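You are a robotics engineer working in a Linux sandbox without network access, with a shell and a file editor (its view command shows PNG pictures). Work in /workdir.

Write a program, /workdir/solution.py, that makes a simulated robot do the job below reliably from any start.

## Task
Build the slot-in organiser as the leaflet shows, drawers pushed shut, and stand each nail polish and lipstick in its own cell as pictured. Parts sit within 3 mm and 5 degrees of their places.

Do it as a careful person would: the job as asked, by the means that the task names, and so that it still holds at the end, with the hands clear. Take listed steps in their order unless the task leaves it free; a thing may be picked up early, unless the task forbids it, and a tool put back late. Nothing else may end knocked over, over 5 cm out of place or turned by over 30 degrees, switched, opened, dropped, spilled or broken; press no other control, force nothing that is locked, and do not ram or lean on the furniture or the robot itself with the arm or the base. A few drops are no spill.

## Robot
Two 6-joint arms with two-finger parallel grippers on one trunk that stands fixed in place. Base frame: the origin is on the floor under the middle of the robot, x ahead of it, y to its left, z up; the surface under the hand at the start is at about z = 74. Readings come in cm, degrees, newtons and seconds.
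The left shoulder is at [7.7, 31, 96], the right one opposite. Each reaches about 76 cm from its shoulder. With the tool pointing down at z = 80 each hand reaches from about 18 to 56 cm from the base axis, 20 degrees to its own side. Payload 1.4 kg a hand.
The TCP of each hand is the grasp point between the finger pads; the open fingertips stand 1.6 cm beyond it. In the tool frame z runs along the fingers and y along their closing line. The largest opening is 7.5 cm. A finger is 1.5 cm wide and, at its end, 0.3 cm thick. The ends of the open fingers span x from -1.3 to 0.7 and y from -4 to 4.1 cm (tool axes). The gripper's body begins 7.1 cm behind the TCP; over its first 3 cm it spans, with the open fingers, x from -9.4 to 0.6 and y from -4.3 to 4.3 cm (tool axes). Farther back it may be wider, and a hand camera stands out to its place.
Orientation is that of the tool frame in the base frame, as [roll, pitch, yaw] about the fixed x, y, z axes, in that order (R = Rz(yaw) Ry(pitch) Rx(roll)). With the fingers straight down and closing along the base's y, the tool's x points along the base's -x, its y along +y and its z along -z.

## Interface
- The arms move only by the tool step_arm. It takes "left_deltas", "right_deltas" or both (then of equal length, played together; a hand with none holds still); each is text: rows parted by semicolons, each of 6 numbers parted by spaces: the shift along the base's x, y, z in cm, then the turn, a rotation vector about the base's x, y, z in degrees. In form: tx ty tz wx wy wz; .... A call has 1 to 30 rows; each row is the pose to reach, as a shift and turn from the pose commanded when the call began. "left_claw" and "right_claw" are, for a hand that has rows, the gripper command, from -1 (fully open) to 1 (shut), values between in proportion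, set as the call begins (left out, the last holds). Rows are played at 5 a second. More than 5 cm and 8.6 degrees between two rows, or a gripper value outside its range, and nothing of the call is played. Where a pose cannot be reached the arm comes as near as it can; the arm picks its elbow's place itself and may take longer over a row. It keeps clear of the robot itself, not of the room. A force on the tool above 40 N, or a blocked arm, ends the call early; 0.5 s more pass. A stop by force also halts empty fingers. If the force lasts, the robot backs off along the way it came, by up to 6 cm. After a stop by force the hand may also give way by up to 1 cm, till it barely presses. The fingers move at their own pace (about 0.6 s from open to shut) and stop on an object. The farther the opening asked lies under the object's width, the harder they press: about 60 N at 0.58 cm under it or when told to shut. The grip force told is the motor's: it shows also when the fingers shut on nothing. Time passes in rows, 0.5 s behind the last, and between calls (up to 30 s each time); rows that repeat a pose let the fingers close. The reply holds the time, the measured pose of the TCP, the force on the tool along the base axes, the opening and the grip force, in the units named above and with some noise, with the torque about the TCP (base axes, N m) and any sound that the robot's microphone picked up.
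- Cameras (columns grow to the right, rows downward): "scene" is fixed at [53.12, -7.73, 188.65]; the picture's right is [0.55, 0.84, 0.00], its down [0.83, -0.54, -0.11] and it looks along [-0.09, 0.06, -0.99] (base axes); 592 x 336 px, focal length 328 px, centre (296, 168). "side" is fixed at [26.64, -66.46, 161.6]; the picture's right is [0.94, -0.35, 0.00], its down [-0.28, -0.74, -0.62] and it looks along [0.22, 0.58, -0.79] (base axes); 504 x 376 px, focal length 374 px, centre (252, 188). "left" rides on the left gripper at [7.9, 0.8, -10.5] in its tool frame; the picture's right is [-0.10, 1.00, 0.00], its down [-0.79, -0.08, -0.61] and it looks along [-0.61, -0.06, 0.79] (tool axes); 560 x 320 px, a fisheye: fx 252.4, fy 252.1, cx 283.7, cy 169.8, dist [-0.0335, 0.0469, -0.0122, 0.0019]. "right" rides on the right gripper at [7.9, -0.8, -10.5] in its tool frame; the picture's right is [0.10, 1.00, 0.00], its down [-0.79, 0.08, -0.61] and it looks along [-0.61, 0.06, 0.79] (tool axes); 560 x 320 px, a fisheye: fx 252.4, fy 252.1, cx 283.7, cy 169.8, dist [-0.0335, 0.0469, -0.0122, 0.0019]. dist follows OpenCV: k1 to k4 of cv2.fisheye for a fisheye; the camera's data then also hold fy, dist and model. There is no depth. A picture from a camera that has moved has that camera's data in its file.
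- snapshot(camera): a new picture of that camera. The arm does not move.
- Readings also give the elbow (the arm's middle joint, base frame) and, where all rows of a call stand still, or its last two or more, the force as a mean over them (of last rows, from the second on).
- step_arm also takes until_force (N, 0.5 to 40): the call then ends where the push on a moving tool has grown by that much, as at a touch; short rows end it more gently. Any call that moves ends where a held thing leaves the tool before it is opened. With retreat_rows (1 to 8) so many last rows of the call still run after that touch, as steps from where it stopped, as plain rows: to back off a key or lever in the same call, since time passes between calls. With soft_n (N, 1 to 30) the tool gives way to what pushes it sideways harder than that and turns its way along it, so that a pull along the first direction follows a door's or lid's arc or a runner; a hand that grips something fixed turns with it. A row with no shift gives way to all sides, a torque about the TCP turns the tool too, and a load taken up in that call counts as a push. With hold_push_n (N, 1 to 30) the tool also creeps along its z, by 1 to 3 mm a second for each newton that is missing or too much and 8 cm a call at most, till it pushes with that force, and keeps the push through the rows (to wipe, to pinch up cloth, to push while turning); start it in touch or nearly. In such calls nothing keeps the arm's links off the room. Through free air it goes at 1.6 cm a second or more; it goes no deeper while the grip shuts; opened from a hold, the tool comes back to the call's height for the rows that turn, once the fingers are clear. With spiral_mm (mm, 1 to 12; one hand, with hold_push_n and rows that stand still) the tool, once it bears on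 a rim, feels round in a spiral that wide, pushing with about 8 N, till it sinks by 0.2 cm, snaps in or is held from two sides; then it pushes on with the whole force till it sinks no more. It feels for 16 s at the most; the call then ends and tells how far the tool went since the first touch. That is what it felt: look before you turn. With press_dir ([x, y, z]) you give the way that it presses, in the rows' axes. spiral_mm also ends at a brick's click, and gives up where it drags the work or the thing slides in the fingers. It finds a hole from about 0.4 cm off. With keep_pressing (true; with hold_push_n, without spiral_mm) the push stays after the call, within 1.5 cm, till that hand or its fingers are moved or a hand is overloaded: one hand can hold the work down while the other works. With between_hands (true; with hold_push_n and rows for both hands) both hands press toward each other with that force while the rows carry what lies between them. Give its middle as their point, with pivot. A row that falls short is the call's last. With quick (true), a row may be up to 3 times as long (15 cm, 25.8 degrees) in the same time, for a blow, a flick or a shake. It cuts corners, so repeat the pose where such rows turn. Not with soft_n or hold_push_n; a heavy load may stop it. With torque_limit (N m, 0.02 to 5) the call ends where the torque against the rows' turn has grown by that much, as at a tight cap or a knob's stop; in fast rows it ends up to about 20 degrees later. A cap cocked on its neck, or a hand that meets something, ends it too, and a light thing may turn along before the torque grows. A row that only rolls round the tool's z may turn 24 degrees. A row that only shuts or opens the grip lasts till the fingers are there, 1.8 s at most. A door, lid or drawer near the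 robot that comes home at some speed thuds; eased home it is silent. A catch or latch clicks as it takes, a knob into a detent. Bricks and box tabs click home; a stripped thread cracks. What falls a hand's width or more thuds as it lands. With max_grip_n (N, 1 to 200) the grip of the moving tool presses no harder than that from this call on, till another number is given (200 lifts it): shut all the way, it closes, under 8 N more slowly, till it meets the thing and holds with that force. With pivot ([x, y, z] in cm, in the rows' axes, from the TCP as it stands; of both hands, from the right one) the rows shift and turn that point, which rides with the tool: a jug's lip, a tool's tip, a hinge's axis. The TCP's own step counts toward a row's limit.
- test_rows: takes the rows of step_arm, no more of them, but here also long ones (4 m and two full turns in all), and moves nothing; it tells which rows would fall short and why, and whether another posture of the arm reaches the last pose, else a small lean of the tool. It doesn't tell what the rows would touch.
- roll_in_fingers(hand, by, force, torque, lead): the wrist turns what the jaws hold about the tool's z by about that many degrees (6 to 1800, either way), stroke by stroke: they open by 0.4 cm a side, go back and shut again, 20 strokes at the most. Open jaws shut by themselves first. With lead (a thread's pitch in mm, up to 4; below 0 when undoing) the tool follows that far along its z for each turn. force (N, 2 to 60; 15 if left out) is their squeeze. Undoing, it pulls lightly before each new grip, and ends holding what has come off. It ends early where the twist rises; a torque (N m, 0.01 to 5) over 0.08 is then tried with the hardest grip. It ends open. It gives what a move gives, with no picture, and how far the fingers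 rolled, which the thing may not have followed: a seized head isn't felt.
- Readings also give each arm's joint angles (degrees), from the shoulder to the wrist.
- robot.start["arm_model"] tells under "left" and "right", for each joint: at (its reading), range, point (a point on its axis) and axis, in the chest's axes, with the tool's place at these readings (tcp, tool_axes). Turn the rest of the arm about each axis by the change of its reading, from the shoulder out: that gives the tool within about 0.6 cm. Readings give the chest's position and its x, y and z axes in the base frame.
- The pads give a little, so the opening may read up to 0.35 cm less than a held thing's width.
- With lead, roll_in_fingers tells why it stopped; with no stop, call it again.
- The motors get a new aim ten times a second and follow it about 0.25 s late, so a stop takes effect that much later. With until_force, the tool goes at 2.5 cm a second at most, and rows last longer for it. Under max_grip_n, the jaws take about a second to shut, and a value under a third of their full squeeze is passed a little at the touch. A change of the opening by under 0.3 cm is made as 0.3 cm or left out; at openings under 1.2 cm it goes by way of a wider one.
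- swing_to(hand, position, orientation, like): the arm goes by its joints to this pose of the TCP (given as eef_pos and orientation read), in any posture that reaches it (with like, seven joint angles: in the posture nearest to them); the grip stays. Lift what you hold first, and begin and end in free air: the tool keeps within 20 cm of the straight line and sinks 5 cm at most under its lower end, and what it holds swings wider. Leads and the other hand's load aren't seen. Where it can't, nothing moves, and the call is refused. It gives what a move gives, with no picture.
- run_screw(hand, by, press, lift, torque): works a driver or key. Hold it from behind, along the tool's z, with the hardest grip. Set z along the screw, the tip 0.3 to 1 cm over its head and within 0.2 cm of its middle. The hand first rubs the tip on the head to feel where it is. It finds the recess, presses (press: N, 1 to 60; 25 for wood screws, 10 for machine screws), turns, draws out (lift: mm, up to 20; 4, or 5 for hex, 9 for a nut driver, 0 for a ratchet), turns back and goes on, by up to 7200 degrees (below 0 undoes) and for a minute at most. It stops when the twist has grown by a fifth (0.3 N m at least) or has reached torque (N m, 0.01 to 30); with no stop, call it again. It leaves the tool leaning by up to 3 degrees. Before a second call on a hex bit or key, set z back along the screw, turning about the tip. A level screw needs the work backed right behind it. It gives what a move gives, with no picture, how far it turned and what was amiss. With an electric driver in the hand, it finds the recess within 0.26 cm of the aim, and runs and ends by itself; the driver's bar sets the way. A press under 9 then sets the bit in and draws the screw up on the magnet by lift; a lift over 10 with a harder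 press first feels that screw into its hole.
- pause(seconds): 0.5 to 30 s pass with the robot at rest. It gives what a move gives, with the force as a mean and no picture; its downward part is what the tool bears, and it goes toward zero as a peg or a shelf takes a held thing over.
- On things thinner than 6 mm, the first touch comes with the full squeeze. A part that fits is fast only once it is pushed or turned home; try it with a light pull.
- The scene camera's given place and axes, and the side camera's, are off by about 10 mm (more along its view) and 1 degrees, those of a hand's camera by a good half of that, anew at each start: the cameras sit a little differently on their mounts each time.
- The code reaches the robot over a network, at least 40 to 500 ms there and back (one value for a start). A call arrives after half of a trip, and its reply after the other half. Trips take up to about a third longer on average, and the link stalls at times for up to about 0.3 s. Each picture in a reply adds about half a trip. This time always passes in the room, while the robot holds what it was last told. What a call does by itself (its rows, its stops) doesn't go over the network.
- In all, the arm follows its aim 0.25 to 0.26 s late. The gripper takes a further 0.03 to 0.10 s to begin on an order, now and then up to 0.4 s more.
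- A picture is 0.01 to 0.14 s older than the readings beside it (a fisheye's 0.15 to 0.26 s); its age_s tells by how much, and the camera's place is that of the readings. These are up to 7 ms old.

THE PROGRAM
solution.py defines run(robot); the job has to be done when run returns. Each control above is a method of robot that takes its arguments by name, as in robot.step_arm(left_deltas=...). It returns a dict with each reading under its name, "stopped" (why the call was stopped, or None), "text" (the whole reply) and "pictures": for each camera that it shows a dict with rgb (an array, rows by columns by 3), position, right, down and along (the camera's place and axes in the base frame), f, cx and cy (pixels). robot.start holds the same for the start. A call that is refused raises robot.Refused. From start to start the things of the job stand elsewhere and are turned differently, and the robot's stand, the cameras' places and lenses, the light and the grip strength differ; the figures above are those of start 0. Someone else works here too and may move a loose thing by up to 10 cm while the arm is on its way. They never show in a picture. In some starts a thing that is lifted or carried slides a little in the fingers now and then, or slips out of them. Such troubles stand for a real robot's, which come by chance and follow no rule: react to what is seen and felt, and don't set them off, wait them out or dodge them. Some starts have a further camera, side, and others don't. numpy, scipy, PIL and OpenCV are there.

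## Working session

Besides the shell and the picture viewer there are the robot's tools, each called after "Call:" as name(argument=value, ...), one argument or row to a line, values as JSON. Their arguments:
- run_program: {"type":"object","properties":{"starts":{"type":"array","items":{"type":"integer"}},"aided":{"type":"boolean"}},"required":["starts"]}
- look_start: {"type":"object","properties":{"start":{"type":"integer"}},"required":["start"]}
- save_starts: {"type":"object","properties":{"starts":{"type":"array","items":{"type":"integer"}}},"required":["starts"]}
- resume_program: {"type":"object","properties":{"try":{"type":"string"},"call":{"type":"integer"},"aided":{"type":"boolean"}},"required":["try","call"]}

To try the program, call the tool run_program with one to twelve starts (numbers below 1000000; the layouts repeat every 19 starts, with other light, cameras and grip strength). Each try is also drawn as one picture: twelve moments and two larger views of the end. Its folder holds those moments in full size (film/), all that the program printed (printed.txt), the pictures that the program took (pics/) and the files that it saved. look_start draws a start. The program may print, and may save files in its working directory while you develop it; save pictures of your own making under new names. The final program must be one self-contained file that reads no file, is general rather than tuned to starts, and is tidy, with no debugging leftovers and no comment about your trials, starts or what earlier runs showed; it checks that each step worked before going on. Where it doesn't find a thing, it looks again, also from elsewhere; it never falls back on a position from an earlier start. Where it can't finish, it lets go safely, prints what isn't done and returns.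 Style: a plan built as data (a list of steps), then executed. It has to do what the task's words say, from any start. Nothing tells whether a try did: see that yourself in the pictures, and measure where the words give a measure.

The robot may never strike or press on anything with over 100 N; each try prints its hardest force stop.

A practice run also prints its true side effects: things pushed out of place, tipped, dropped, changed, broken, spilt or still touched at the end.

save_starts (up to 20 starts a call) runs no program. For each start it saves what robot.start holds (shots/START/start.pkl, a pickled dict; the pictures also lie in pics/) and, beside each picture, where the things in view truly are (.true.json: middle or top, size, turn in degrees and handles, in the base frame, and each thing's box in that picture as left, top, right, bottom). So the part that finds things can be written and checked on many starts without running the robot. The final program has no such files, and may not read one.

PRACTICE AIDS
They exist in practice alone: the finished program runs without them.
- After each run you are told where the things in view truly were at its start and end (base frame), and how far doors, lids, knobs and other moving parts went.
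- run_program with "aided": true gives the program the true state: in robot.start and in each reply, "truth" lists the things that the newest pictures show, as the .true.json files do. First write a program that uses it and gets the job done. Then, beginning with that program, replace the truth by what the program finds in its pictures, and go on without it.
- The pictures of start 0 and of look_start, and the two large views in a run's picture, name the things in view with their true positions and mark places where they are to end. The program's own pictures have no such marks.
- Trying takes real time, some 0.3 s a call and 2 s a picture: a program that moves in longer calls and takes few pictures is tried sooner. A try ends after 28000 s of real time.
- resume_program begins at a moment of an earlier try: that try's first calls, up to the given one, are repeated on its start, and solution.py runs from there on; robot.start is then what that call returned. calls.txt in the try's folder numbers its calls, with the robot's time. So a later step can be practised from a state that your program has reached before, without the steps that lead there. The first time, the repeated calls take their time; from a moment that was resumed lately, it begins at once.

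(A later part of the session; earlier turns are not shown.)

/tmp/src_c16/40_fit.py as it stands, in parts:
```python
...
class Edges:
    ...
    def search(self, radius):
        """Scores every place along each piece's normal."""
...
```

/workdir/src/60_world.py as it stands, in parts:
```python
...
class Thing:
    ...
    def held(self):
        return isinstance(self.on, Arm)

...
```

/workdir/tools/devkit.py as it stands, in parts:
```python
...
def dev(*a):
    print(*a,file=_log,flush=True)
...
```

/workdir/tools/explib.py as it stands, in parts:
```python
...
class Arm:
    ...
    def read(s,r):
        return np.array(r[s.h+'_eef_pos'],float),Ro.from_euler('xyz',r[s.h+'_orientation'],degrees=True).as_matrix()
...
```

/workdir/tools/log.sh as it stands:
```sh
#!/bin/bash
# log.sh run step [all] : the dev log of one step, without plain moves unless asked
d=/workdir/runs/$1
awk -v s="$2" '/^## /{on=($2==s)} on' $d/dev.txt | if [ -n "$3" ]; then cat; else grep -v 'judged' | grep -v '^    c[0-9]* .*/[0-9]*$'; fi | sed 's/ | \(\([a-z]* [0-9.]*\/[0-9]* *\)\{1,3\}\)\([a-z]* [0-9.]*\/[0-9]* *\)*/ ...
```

```bash
cd /workdir && bash tools/log.sh 043_start69 19 all | grep -v "truth\|judged" | cut -c1-165 | head -78
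```

```text
## 19 fit_in blue polish 0
  SEIZE right ways 0 cost 2.6 [0.0 0.0 5.8] tool tilt 15
    c557 t1090 l n25 at[21.1 42.5 103.0] off[0.13 -0.07 -0.02 0.1 0.3 -0.1] F[1 0 0] w2.68/0
    c558 t1094 r n18 at[42.8 -40.0 88.9] off[-0.11 0.16 0.02 0.0 0.2 0.3] F[-2 0 -0] w7.47/0
  L559 0.2s r[-0.25 0.50 0.03 -0.5 -0.4 0.1] | blupol 0.93/60 tra 0.89/75 grepol 0.99/46
    c560 t1096 r n4 at[42.9 -40.0 88.9] off[-0.09 0.14 0.00 -0.0 0.4 0.3] F[-1 1 0] w3.58/0
    c561 t1099 r n10 at[43.2 -40.9 85.0] off[0.03 -0.03 0.12 -0.1 -0.2 0.1] F[0 0 0] w3.58/0
  L562 0.2s r[-0.06 -0.04 0.03 -0.0 0.0 0.1] | blupol 0.92/79 tra 0.88/79 grepol 0.91/56
    c563 t1102 r n9 at[43.8 -41.0 82.1] off[-0.03 -0.01 -0.03 -0.0 -0.0 0.1] F[0 0 1] w3.58/0
    c564 t1103 r n4 at[43.8 -41.0 82.1] off[-0.04 -0.02 -0.05 -0.2 0.0 0.0] F[-0 -0 0] w1.40/58
    c565 t1106 r n8 at[43.6 -41.0 83.7] off[-0.20 0.02 -0.13 -0.0 0.3 0.1] F[1 1 -0] w1.40/58
    c566 t1111 r n22 at[43.7 -0.0 98.0] off[-0.00 -0.00 -0.12 -0.3 0.2 0.1] F[-0 -0 -0] w1.40/58
    c567 t1116 l n21 at[35.7 13.4 104.2] off[0.07 -0.07 0.05 0.2 0.2 0.1] F[0 -0 1] w2.68/0
    c568 t1117 l n2 at[35.7 13.3 104.1] off[0.04 -0.12 0.02 0.2 0.2 -0.2] F[0 0 -0] w7.44/0
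  L570 0.9s r[-0.10 0.19 -0.56 -1.0 0.6 -1.9] l[-0.19 0.09 -0.23 0.1 -0.3 0.8] | blupol 0.77/104 dec 0.08/244 londiv 0.07/53 grip[-0.23 0.05 0.02 0.3 1.9 -0.0]
  L570w 1.2s r[0.24 0.32 -1.34 -1.8 2.1 0.8] l[-0.93 -0.17 0.60 2.3 -0.7 -2.2] | blupol 0.73/106 dec 0.26/268 londiv 0.36/54 grip[-0.23 0.05 -0.04 0.2 2.6 -0.0]
FAILED the deck is not where it was
== f19_0 call 570 cpu 97
## 19 fit_in blue polish 1
    c571 t1124 l n20 at[21.1 42.5 103.3] off[0.11 -0.04 0.19 0.1 -0.1 -0.1] F[0 -0 -0] w7.44/0
    c572 t1129 l n18 at[40.8 14.0 91.8] off[0.11 0.06 -0.02 0.0 -0.0 0.0] F[-1 -0 -0] w7.44/0
  find base 1.22 [41.4 1.6 74.0] yaw 90 tilt 0
  L573 0.7s l[-0.42 0.15 -0.24 -0.7 0.0 -0.3] | bas 0.37/50 dec 0.43/233 bacpan 0.00/5 
  L573w 0.8s l[-0.61 0.21 -0.51 -0.7 0.0 -0.3] | bas 0.37/50 dec 0.43/234 bacpan 0.00/5 
  L573 0.7s l[-0.41 0.26 -0.23 -0.6 0.1 -0.5] | bas 0.38/50 dec 0.43/235 bacpan 0.00/5 
  L573w 0.9s l[-0.58 0.41 -0.53 -0.5 0.1 -0.7] | bas 0.37/50 dec 0.43/235 bacpan 0.00/5 
    c574 t1136 l n13 at[33.4 12.0 90.8] off[0.13 -0.03 0.07 0.2 0.1 -0.0] F[1 0 1] w7.44/0
  find base 1.23 [41.6 1.2 74.0] yaw 88 tilt 0
  L575 0.6s l[-0.20 0.13 0.23 -0.3 0.6 -0.8] | bas 0.61/97 dec 0.95/236 lefsid 1.00/8 
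  L575 0.6s l[-0.18 0.10 0.28 -0.2 0.9 -0.8] | bas 0.61/97 dec 0.95/236 lefsid 1.00/8 
    c576 t1143 l n18 at[20.9 42.5 103.1] off[-0.00 0.01 0.02 -0.1 0.1 -0.3] F[0 -0 -0] w7.44/0
    c577 t1145 r n4 at[43.5 -0.0 97.9] off[0.05 0.09 -0.21 -0.4 0.2 0.0] F[1 1 -1] w1.40/58
    c578 t1149 l n19 at[31.0 10.0 104.2] off[0.03 0.11 0.12 -0.1 -0.3 0.1] F[0 -1 0] w7.44/0
  L580 0.6s r[-0.02 0.19 -0.19 0.4 0.1 0.2] l[0.14 0.39 0.17 -0.3 -0.4 -0.9] | blupol 0.78/108 dec 0.81/288 londiv 0.88/54 grip[0.06 0.00 -0.05 0.0 -0.2 -0.0]
    c581 t1154 r n15 at[43.8 -0.3 92.5] off[-0.06 -0.03 -0.11 -0.1 0.0 0.1] F[-0 0 0] w1.38/58
  L583 0.5s r[0.06 -0.05 -0.03 0.1 -0.1 0.1] l[0.05 0.03 0.05 0.1 -0.0 -0.1] | blupol 0.71/97 dec 0.87/350 londiv 0.90/72 grip[-0.03 -0.02 -0.01 -0.2 0.4 0.0]
    c584 t1157 r n8 at[43.9 -0.1 89.7] off[0.12 0.06 0.21 -0.0 -0.2 0.0] F[0 0 -0] w1.38/58
   stroke spot [-0.06 0.14 0.91] want [0.00 0.00 0.70] rot [0.2 -0.0 0.0] want [0.0 0.0 0.0]
    c585 t1159 r n8 at[43.6 -0.3 88.9] off[-0.16 -0.11 0.04 -0.1 0.2 -0.0] F[-0 -0 1] w1.38/58
   stroke spot [0.14 -0.18 0.04] want [0.00 0.00 0.00] rot [-0.2 -0.1 -0.0] want [0.0 0.0 0.0]
    c586 t1160 r n3 at[43.5 -0.3 89.0] off[-0.03 0.02 0.09 -0.1 0.1 0.1] F[1 1 0] w1.38/58
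  L588 0.5s r[0.08 -0.04 0.00 -0.0 -0.0 0.0] l[0.04 0.04 0.02 0.1 -0.0 -0.0] | blupol 0.67/71 dec 0.89/384 middiv 0.89/46 grip[0.07 -0.02 0.01 -0.1 0.3 0.0]
    c589 t1163 r n8 at[43.7 -0.1 89.5] off[-0.06 -0.04 -0.13 0.0 0.1 0.1] F[-1 -1 -2] w1.38/58
   stroke spot [0.04 -0.07 0.57] want [0.00 0.00 0.70] rot [-0.1 0.0 0.1] want [0.0 0.0 0.0]
    c590 t1165 r n8 at[43.8 -0.2 88.9] off[-0.05 -0.07 -0.10 -0.3 0.5 0.1] F[0 0 3] w1.38/58
   stroke spot [0.11 -0.11 -0.10] want [0.00 0.00 0.00] rot [-0.5 -0.3 0.1] want [0.0 0.0 0.0]
    c591 t1167 r n3 at[43.8 -0.2 88.9] off[0.00 -0.05 0.02 -0.1 0.1 -0.1] F[-2 -0 -0] w1.38/58
  L593 0.4s r[-0.06 0.03 -0.00 -0.1 0.0 -0.0] l[-0.01 0.01 0.02 0.1 -0.0 0.1] | blupol 0.68/70 dec 0.87/391 middiv 0.86/48 grip[-0.11 -0.02 0.00 -0.1 0.7 0.0]
   misfit 0.31 [-0.02 0.08 0.04 0.7 1.1 0.1]
    c594 t1168 r n2 at[43.7 -0.2 88.9] off[-0.04 0.01 0.00 0.0 0.0 -0.0] F[0 -0 1] w2.68/0
    c595 t1171 r n9 at[43.7 -1.2 92.7] off[-0.04 0.01 -0.02 -0.3 0.1 -0.2] F[-0 1 0] w2.68/0
  L597 0.5s r[-0.01 0.01 0.05 0.1 -0.1 -0.0] l[-0.01 0.00 -0.00 0.0 -0.0 0.0] | blupol 0.77/91 dec 0.86/361 middiv 0.88/43 
   misfit 1.18 [0.31 0.16 -0.01 -0.0 0.0 0.1]
    c598 t1176 l n18 at[21.0 42.4 103.2] off[0.02 -0.10 0.08 -0.2 0.5 0.1] F[0 -0 -0] w7.44/0
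    c599 t1179 r n11 at[39.8 -4.8 101.4] off[0.18 -0.09 0.13 -0.0 0.3 0.1] F[1 1 1] w2.68/0
    c600 t1180 r n2 at[39.7 -4.9 101.4] off[0.16 -0.12 0.16 -0.1 -0.1 0.1] F[-1 -1 -0] w7.44/0
  L601 0.3s r[0.00 0.16 0.03 0.0 -0.3 0.1] | blupol 0.83/32 dec 0.85/217 middiv 0.93/14 
   misfit 1.35 [0.35 0.15 -0.01 0.0 0.0 0.1]
    c602 t1187 r n26 at[21.1 -42.5 103.2] off[0.12 0.08 0.18 -0.3 -0.0 0.2] F[-0 0 -0] w7.44/0
    c603 t1192 l n21 at[36.8 4.7 100.2] off[0.11 -0.09 -0.07 -0.0 0.1 -0.1] F[-0 0 -0] w7.44/0
  L604 0.2s l[-0.06 0.04 -0.27 -0.7 -0.2 0.3] | blupol 0.86/34 dec 0.82/163 middiv 0.91/27 
   misfit 1.47 [0.38 0.19 -0.01 0.0 0.1 0.1]
FAILED the blue polish does not sit in its place
== f19_1 call 604 cpu 108
## 19 fit_in blue polish 2
  L605 0.2s l[0.02 -0.02 -0.01 -0.1 -0.1 0.0] | yelpol 0.93/42 teapol 0.78/44 blupol 0.87/34 
  SEIZE right ways 0 cost 3.0 [0.0 0.0 5.8] tool tilt 20
    c606 t1197 l n20 at[21.0 42.5 103.1] off[0.04 0.00 0.07 0.1 -0.0 0.0] F[0 -0 1] w7.44/0
    c607 t1203 r n25 at[43.6 -1.6 95.6] off[-0.09 0.14 0.06 0.2 -0.1 -0.1] F[-1 -0 -0] w7.44/0
  L608 0.2s r[0.12 -0.23 -0.25 -0.0 0.3 0.1] | blupol 0.68/54 dec 0.85/178 middiv 1.00/26 
    c609 t1205 r n4 at[43.6 -1.6 95.6] off[-0.08 0.14 0.06 0.2 -0.2 0.1] F[0 -1 0] w3.54/0
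    c610 t1208 r n10 at[43.3 -0.6 91.5] off[-0.08 0.10 -0.00 0.1 -0.0 0.1] F[-0 0 -0] w3.54/0
  L611 0.2s r[0.03 -0.02 0.08 -0.1 -0.0 0.1] | blupol 0.69/72 dec 0.85/222 middiv 0.91/37 
    c612 t1210 r n9 at[43.4 0.1 88.8] off[-0.00 -0.17 0.03 0.2 0.1 0.2] F[0 -1 -0] w3.54/0
    c613 t1212 r n4 at[43.4 0.1 88.8] off[-0.02 -0.16 -0.06 -0.1 0.1 -0.2] F[1 1 0] w1.40/58
    c614 t1215 r n12 at[43.4 -0.0 92.8] off[0.06 -0.16 0.14 -0.1 0.1 -0.2] F[1 1 -0] w1.40/58
    c615 t1216 r n4 at[43.5 -0.1 94.1] off[-0.05 0.00 0.08 -0.1 0.1 0.2] F[-1 -0 -0] w1.40/58
    c616 t1221 l n19 at[30.9 9.3 102.5] off[0.11 -0.08 0.24 -0.0 -0.4 -0.2] F[-1 -0 0] w7.44/0
```

```bash
cd /workdir && cat > tools/rel.py <<'E'
import sys,re,glob,numpy as np,collections
rows=collections.defaultdict(list)
for d in sys.argv[1:]:
    L=open(d+'/dev.txt').read().split('\n'); name=None; held=None; lastw=0; tilt=None
    for i,l in enumerate(L):
        if l.startswith('## '): name=' '.join(l.split()[3:5]); held=None
        m=re.search(r'tool tilt (\d+)',l)
        if m: tilt=int(m[1])
        m=re.match(r'   misfit ([\d.]+) \[(.*)\]',l)
        if m and ('pol' in name or 'lip' in name):
            v=np.array(m[2].split(),float)
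            if held is None and re.search(r' n2 ',L[i+1]) and 'stroke' not in L[i+1] and 'L' in L[i-2][:3]+L[i-1][:3] and any('stroke' in x for x in L[i-6:i]): held=v
            elif held is not None: rows[name].append((d[-2:],tilt,held[:2],v[:2],held[3:5])); held=None
for n,r in rows.items():
    print(n,'n',len(r),'held %.2f released %.2f shift %.2f'%(np.mean([np.hypot(*x[2]) for x in r]),np.mean([np.hypot(*x[3]) for x in r]),np.mean([np.hypot(*(x[3]-x[2])) for x in r])),
      ' '.join('%s/%d:%.0f,%.0f'%(x[0],x[1],*(10*(x[3]-x[2]))) for x in r))
E
python3 tools/rel.py runs/043_start*; grep -n "^CELLS\|CELL_Y =" src/30_shapes.py
```

```text
teal polish n 12 held 0.08 released 0.21 shift 0.18 65/10:0,0 66/30:1,-0 67/35:1,0 69/25:3,-0 70/30:2,-1 71/15:2,-1 72/10:2,-0 73/15:3,-0 74/25:3,-0 74/9:2,0 75/30:2,0 76/25:1,0
yellow polish n 11 held 0.10 released 0.17 shift 0.19 65/10:2,0 66/25:2,-0 67/30:1,-0 69/25:2,-0 69/15:2,-0 70/20:3,0 71/10:0,0 72/10:2,0 74/10:2,0 75/25:2,0 76/20:2,0
blue polish n 14 held 0.08 released 0.23 shift 0.22 65/5:0,0 66/20:2,0 66/20:3,0 66/20:3,0 67/20:2,0 69/15:3,1 69/20:3,1 70/15:3,0 71/5:1,0 72/5:1,-0 73/10:2,0 74/15:3,0 75/20:3,0 76/15:2,-0
green polish n 12 held 0.12 released 0.14 shift 0.16 65/0:-0,0 66/15:2,0 67/15:3,-0 67/20:3,0 69/5:0,0 70/10:2,0 71/5:1,0 72/5:2,0 73/5:0,0 74/5:0,-0 75/15:3,0 76/10:2,0
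red lipstick n 11 held 0.12 released 0.14 shift 0.16 65/15:-4,-1 66/10:-0,0 67/5:0,0 69/10:-2,-1 70/30:1,-1 71/15:1,-1 72/30:1,-1 73/15:-3,-0 74/10:-1,-1 75/10:1,-1 76/10:-0,-2
pink lipstick n 11 held 0.13 released 0.16 shift 0.10 65/15:-3,1 66/5:-0,0 67/0:0,0 69/5:-0,-0 70/30:-2,-0 71/15:2,-1 72/5:-0,-0 73/10:-1,-0 74/5:0,-0 75/5:-0,-0 76/10:-0,-0
purple lipstick n 12 held 0.12 released 0.17 shift 0.12 65/20:-3,-1 65/5:-0,-0 66/5:0,-0 67/5:0,-0 69/15:-1,-0 70/15:1,0 71/15:0,-0 72/30:-1,-2 73/20:-3,0 74/10:1,-0 75/10:1,1 76/10:0,0
orange lipstick n 11 held 0.12 released 0.16 shift 0.11 65/15:-2,1 66/15:-1,0 67/10:0,-1 69/20:0,0 70/30:0,0 71/25:-3,-1 72/0:0,0 73/10:0,0 74/15:-0,0 75/20:-2,1 76/20:1,0
```

```bash
cd /workdir; wc -l src/*; cat src/85_steps.py
```

```text
   138 src/10_geom.py
    61 src/20_cam.py
   215 src/30_shapes.py
    57 src/35_gripper.py
   247 src/40_fit.py
   216 src/50_arm.py
   396 src/60_world.py
   379 src/65_find.py
   178 src/70_grasp.py
   150 src/72_motion.py
   210 src/75_survey.py
   129 src/80_strokes.py
   276 src/82_handling.py
   167 src/83_rescue.py
   325 src/85_steps.py
    83 src/88_recover.py
    48 src/90_plan.py
  3275 total


# ----------------------------------------------------------------------------------------------
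# The steps of the job
# ----------------------------------------------------------------------------------------------

# Room for the organiser, and in front of it for the drawers to go in.
WORK_ROOM = np.array([(x, y, 2, 3.0) for x in np.linspace(-10, 10, 7) for y in np.linspace(-15, 5, 7)])


KNOB = shift(0, -5.2, 2.0)

# How far the lower corners of a part may be seen from their places: along x and y, and upward.
LEEWAY = {**{shape: (0.35, 0.4, 0.3) for shape in (BACK, SIDE, DECK, LONG, SHORT)}, DRAWER: (0.6, 1, 0.6),
          **{SHAPES[name]: (0.26, 0.26, 0.6) for name in POLISHES + LIPSTICKS}}


def carrying(world, racks, sites, course_of, margin):
    """The cost of carrying the remaining parts to their places, for each place of the rack and of the organiser."""
    costs = np.zeros((len(racks), len(sites)))
    for name in ["deck", *RAILS, *DRAWERS]:
        thing, by_arm = world[name], []
        if thing.rides_on(world["base"]):
            continue
        starts = racks @ thing.at if thing.on is world["rack"] else thing.T[None]
        for arm in world.arms:
            take = taking(arm, thing.ways, starts, margin).min((1, 3)) + thing.ways.costs
            give = giving(arm, thing.ways, sites @ place_on_base(name), course_of(thing.shape), margin).min(1)
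            by_arm.append(((np.minimum(take, 10) if name in DRAWERS or thing.upset else take)[:, None] + give).min(-1))
        costs += np.minimum(*by_arm) / 2
    return costs


def free_sites(world, racks):
    """Places for the organiser beside the trays, with their costs; a base that carries parts stays where it is."""
    base = world["base"]
    if any(thing.on is base for thing in world.known()):
        return base.T[None], np.zeros(1)
    sites = np.array([base.T] + [flat(x, y, TABLE, yaw) for x in np.arange(33, 52, 1.5) for y in range(-28, 13, 2)
                                 for yaw in range(-135, -44, 15)])
    rim = np.array([(x, y, 0.5, 0.1) for x in np.linspace(-10.7, 10.7, 7) for y in np.linspace(-5.8, 5.8, 4)])
    points = np.array([moved(T, rim) for T in sites])
    blocks = [(T, RACK.hull) for T in racks[[1, -1]]] + [(other.T, other.shape.hull) for other in world.trays() + world.fixtures]
    gap = np.min([gaps_to_boxes(points.reshape(-1, 4), T, hull[None]).reshape(len(sites), -1).min(1) for T, hull in blocks], 0)
    free = (gap > 1.5) & (world.on_table(points).min(1) > 1.5) & (sites[:, 0, 1] > 0.6)
    return sites[free], 4 / gap[free] + [0.7 * len(in_the_way(world, moved(T, WORK_ROOM))) for T in sites[free]]


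def choose_site(world):
    """Decides where the organiser is to stand and how far the rack is to be drawn near, so that every part can be
    carried straight to its place."""
    rack = world["rack"]
    racks = np.array([rack.T] + [world.rack_home @ shift(y=-pull) for pull in np.arange(0, 18, 1.5)])
    racks = racks[world.on_table(racks[:, :3, 3]) > 6]
    pulls = np.array([apart(rack.T, T)[0] for T in racks])
    sites, costs = free_sites(world, racks)
    costs = costs + np.where(pulls > 0.1, 2 + 0.2 * pulls, 0)[:, None]
    for margin in (AMPLE, (AMPLE + SPARE) / 2, SPARE):
        best = np.argsort((costs + carrying(world, racks, sites, stations, margin)).min(0))[:40]
        total = costs[:, best] + carrying(world, racks, sites[best], courses, margin)
        if np.isfinite(total).any():
            near, site = np.unravel_index(np.argmin(total), total.shape)
            world.site, world.rack_near = sites[best[site]], racks[near]
            swept = [moved(T, rack.balls) for T in racks[:max(near, 1) + 1]]
            world.kept_free = np.vstack([moved(world.site, WORK_ROOM)] + swept)
            return
    raise Failed("there is no place for the organiser that the hands can reach")


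def slide(world, thing, goal, pull, within, vias=(None,)):
    """Drags a thing over the table till it is within so many cm and degrees of a goal."""
    fixed = [thing] + world.small() + [other for other in world.known() if other.on is thing]
    fixed += world.fixtures * (thing.shape is RACK)
    for _ in range(5):
        if (np.array(apart(thing.T, goal)) < within).all():
            return
        paths = [glide_path(thing.T, goal, via, long_way) for via in vias for long_way in (False, True)[:len(vias)]]
        rooms = [world.room(shift(z=0.2) @ path, thing.balls + (0, 0, 0.5, 0), fixed) for path in paths]
        rough = [(drags(world, thing, path, False)[0] + 0.1 * len(path) + 0.7 * len(in_the_way(
            world, np.vstack([moved(T, thing.balls) for T in path]))), k)
                 for k, (path, room) in enumerate(zip(paths, rooms)) if room.min() > min(0.6, room[0] - 0.2, room[-1] - 0.2)]
        plans = (drags(world, thing, paths[k], True) for _, k in sorted(rough)[:6])
        plan = next((plan for cost, plan in plans if np.isfinite(cost)), None)
        if not plan:
            raise Failed(f"the {thing.name} cannot be dragged to its place")
        drag(world, thing, *plan[0], pull)
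    raise Failed(f"the {thing.name} does not follow the hand")


def set_base(world, base):
    """Drags the base to the site, and clears the room round it."""
    x, y = world.site[:2, 3]
    vias = [None, base.T[:2, 3]] + [(x + dx, y + dy) for dx in (0, 3, 7) for dy in (-5, 0, 5)]
    slide(world, base, world.site, 2.0, (1.3, 5), vias)
    world.site = base.T
    clear(world, moved(base.T, WORK_ROOM))


def draw_near(world, rack):
    slide(world, rack, world.rack_near, 5.5, (1.3, 6))


def put_back(world, rack):
    far = apart(rack.T, world.rack_home)[0]
    if far > 3:
        slide(world, rack, blend(world.rack_home, rack.T, 1.5 / far), 5.5, (1.5, 10))


def take(world, thing):
    """Takes a thing, if it can in a grasp that also serves at its place, or else moves what hinders that."""
    carry = functools.partial(choose, world, thing, seat_of(world, thing), courses(thing.shape))
    hold = carry() or thing not in world.small() and carry(margin=BARELY)
    if hold:
        return pick(world, thing, hold)
    if thing.upset:
        return take_up(world, thing)
    hold = carry(but=world.small())
    if hold:
        there = moved(seat_of(world, thing) @ hold.give @ hold.ways.held[hold.index], hand_balls(hold.ways.opening))
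        clear(world, np.vstack([hand_at(thing.T, hold), there]), but=[thing])
    elif thing in world.small():
        park(world, thing)
    else:
        choose_site(world)
        set_base(world, world["base"])
        draw_near(world, world["rack"])


def stroke_choices(world, thing):
    """The lists of strokes, with the turn of a held part, that the arm can play; those with the most room first."""
    ways, seat, choices = thing.ways, seat_of(world, thing), []
    for strokes, turned in itertools.product(variants(thing.shape), ways.turns if ways is GRASPS[thing.shape] else ()):
        poses = np.array([seat @ stroke.at @ turned @ inv(thing.at) for stroke in strokes])
        cost = crowding(world, 3 * strain(thing.on, poses, margin=BARELY), poses, ways.width + 1.2, [thing]).max()
        lever = np.linalg.norm(apply(turned, thing.pivot[:3, 3])[:2] - np.array(strokes[2].spot)[:2])
        choices.append((cost + 0.05 * lever, strokes, turned))
    choices = sorted((choice for choice in choices if np.isfinite(choice[0])), key=lambda choice: choice[0])
    return [choice[1:] for choice in choices if np.allclose(choice[2], choices[0][2])]


def fetch(world, thing):
    """Gets a thing into a grasp that serves at its place. Gives the strokes and the turn to try there."""
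    for _ in range(9):
        choices = thing.held and stroke_choices(world, thing)
        if choices:
            thing.attempts += 1
            return choices[(thing.attempts - 1) % len(choices)]
        if not thing.held:
            take(world, thing)
        elif thing.name in RAILS or thing.ways is not GRASPS[thing.shape]:
            hand_over(world, thing)
        else:
            park(world, thing)
    raise Failed(f"the {thing.name} cannot be carried to its place")


def work_in(world, arm, seat, turned, stroke):
    """Plays one stroke."""
    thing, shake, push = arm.holds, np.array(stroke.shake, float), np.array(stroke.push, float)
    to_tool = turned @ inv(thing.at)
    start = inv(seat) @ arm.true(arm.aim) @ inv(to_tool)
    rows = np.arange(1, stroke.rows + 1)
    lead = stroke.rows if not shake.any() else max(4, stroke.rows // 2)
    swings = shake * np.sin(2 * math.pi * rows[:, None] / (11, 9, 5, 5, 6, 12)) * ramp(stroke.rows - rows, 0, 2)[:, None]
    poses = [blend(start, stroke.at, min(1, row / lead)) @ about(stroke.spot, swing[3:]) @ pose(swing[:3])
             for row, swing in zip(rows, swings)]
    nudges = min(0.8, 0.5 * np.linalg.norm(push)) * unit(np.diff(swings[:, :3], axis=0, prepend=0).round(3))
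    world.play(arm, [arm.reading(seat @ T @ to_tool) for T in poses], seat[:3, :3] @ push,
               apply(inv(to_tool), stroke.spot), rest=1, nudges=nudges @ seat[:3, :3].T)
    spot = apply(inv(seat) @ thing.T @ inv(turned), stroke.spot)
    lag, leeway = apply(stroke.at, stroke.spot) - spot, 1.0 + np.linalg.norm(arm.sent[:3, 3] - arm.aim[:3, 3] - arm.trim)
    if spot[2] > stroke.under or np.linalg.norm(lag) > leeway or (lag * np.sign(push)).max() > 0.9:
        raise Failed(f"the {thing.name} did not slip in")


def broadside(world, thing):
    """The direction from which a flat part shows best in its place."""
    return seat_of(world, thing)[:3, 1] if thing.name in RAILS else None


def watch(world, arm, thing, spare):
    """Brings the other hand's camera to bear on the held part and its place, if there is room for it."""
    other, across = world.other(arm), broadside(world, thing)
    points = np.vstack([top_points(thing), apply(seat_of(world, thing), corners(thing.shape.hull)[1::2] + 0.1 * UP)])
    try:
        return [arm, look_from(world, [other], points, far=24, height=40, across=across, spare=spare)]
    except NoWay:
        return [arm]


def misfit(thing, T):
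    """How far a part is from a pose, in units of its leeway. A bottle gets more of it with each attempt."""
    feet, leeway = corners(thing.shape.hull)[::2], np.array(LEEWAY[thing.shape])
    if isinstance(thing.shape, Round):
        feet, leeway = np.zeros((1, 3)), leeway + 0.12 * max(0, thing.attempts - 2) * (1 - UP)
    miss = apply(inv(T) @ thing.T, feet) - feet
    return (np.c_[np.abs(miss[:, :2]), miss[:, 2]] / leeway).max()


def confirm(world, eyes, thing):
    """Makes sure that a part which was let go sits in its place; looks again from elsewhere before it tells
    otherwise."""
    base, parent, at, trouble = world["base"], thing.on, thing.unchecked, Lost(thing)
    for height in [None] * bool(eyes) + [55, 35]:
        if height:
            eyes = [look_from(world, world.arms, top_points(thing), height=height, across=broadside(world, thing))]
        base.spread = np.maximum(base.spread, STANDING)
        thing.spread = STANDING if isinstance(thing.shape, Round) else LET_GO
        if world.look(eyes, company(world, thing, parent)).adopt().sure(thing, 10):
            trouble = Failed(f"the {thing.name} does not sit in its place") if misfit(thing, parent.T @ at) > 1 else None
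            if not trouble:
                break
    thing.unchecked = None
    if trouble:
        raise trouble
    thing.put(parent, thing.at if isinstance(thing.shape, Round) else at, SEATED)


def line_up(world, eyes, thing, at):
    """Brings a held part to a pose over its place, by sight."""
    for _ in range(3):
        world.glide(thing.on, [seat_of(world, thing) @ at @ inv(thing.at)], 0.6, 2)
        behold(world, eyes, thing, world[PLACES[thing.name][0]])
        miss = offset(seat_of(world, thing) @ at, thing.T)
        if np.linalg.norm(miss[:3] * (1, 1, 0.6)) < 0.25 and np.linalg.norm(miss[3:]) < 1.5:
            break


def centre_bottle(world, eyes, thing, turned, strokes):
    """Looks at a held bottle that stands on the floor of its cell, and sets it down anew till it is in the middle."""
    arm, bias = thing.on, np.zeros(3)
    for count in range(4):
        for stroke in strokes if count else ():
            work_in(world, arm, seat_of(world, thing) @ pose(bias), turned, stroke)
        world.relax(arm)
        felt = offset(seat_of(world, thing), thing.T)[:3]
        thing.at, thing.spread = inv(arm.T) @ shift(z=-felt[2]) @ thing.T, ON_FLOOR
        if not world.look(eyes, company(world, thing, world["deck"])).adopt().sure(world["deck"]):
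            raise Lost(world["deck"])
        if np.linalg.norm(offset(seat_of(world, thing), thing.T)[:2]) < 0.14 + 0.02 * count:
            return
        bias -= 0.7 * felt * (1, 1, 0)


def resting_at(thing, parent, at):
    """The pose on another part at which a part will rest that is let go near a pose on it."""
    now = inv(parent.T) @ thing.T
    return levelled(now, at, np.zeros(3)) if isinstance(thing.shape, Round) else now


def fit_in(world, thing):
    """Fetches a part, works it into its place and lets go of it there."""
    parent, base = world[PLACES[thing.name][0]], world["base"]
    if thing.unchecked is not None:
        return confirm(world, [], thing)
    if thing.at is None:
        locate(world, thing)
    strokes, turned = fetch(world, thing)
    arm = thing.on
    first, last = (seat_of(world, thing) @ strokes[k].at @ turned @ inv(thing.at) for k in (0, -1))
    make_room(world, arm, [first, last])
    approach(world, arm, shift(z=0.4 + way_out(thing)[2]) @ first)
    eyes, at = watch(world, arm, thing, [first, last, drawn_back(last)]), PLACES[thing.name][1] @ strokes[-1].at @ turned
    base.spread = np.maximum(base.spread, STANDING)
    behold(world, eyes, thing, parent)
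    line_up(world, eyes, thing, strokes[0].at @ turned)
    try:
        for stroke in strokes[1:]:
            work_in(world, arm, seat_of(world, thing), turned, stroke)
        base.spread = np.maximum(base.spread, STANDING)
        if isinstance(thing.shape, Round):
            centre_bottle(world, eyes, thing, turned, strokes[1:])
        elif world.look(eyes, company(world, thing, parent)).adopt().sure(parent):
            world.relax(arm)
        else:
            raise Lost(parent)
        if misfit(thing, parent.T @ at) > 1:
            raise Failed(f"the {thing.name} did not go home")
    except Failed:
        if not slipped(arm):
            thing.spread = IN_HAND
            world.relax(arm)
            withdraw(world, arm)
        raise
    thing.unchecked = at
    let_go(world, arm, parent, resting_at(thing, parent, at), LET_GO)
    confirm(world, eyes, thing)


def stand_back(world):
    for arm in world.arms:
        rest(world, arm)


def push_shut(world, drawer):
    """Pushes a drawer home by its knob, with the tips of the shut fingers."""
    base, ways = world["base"], []
    for arm, yaw, lean, slant in itertools.product(world.arms, (0, 180), range(-30, 31, 10), (22, 28, 34)):
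        tips = grasp(KNOB, yaw, lean, -slant if yaw else slant)
        poses = np.array([drawer.T @ shift(y=-1.5) @ tips, seat_of(world, drawer) @ tips])
        cost = crowding(world, strain(arm, poses, 3), poses, 0.0, [drawer]).max()
        ways.append((cost + (lean / 18) ** 2 + 0.03 * apart(arm.T, poses[0])[0] + 0.01 * apart(arm.T, poses[0])[1], arm, tips))
    cost, arm, tips = min(ways, key=lambda way: way[0])
    if not np.isfinite(cost):
        raise Failed(f"the knob of the {drawer.name} is out of reach")
    make_room(world, arm, [drawer.T @ shift(y=-2.5) @ tips, seat_of(world, drawer) @ tips])
    approach(world, arm, drawer.T @ shift(0, -2.5, 4) @ tips)
    base.spread, drawer.spread = np.maximum(base.spread, STANDING), RUNNING
    behold(world, [arm], base)
    world.grip(arm, 0)
    for push in (0.5, 1.2, 2.0):
        world.glide(arm, [drawer.T @ shift(y=-1.2) @ tips])
        world.look([arm], company(world, base, drawer)).adopt()
        seat = seat_of(world, drawer)
        world.move(arm, [seat @ shift(y=0.15) @ tips], 0.3, rest=4, push=push * seat[:3, 1], spot=TIP * UP)
        drawer.at, base.spread = PLACES[drawer.name][1], np.maximum(base.spread, STANDING)
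        try:
            behold(world, [arm], base)
        finally:
            gap = max(0.0, -offset(seat_of(world, drawer), arm.T @ inv(tips))[1])
            world.move(arm, [seat @ shift(0, -2.5 - gap, 1) @ tips], 0.6)
        drawer.put(base, PLACES[drawer.name][1] @ shift(y=-gap), SEATED)
        if gap < 0.15:
            return rest(world, arm)
    raise Failed(f"the {drawer.name} does not shut")
```

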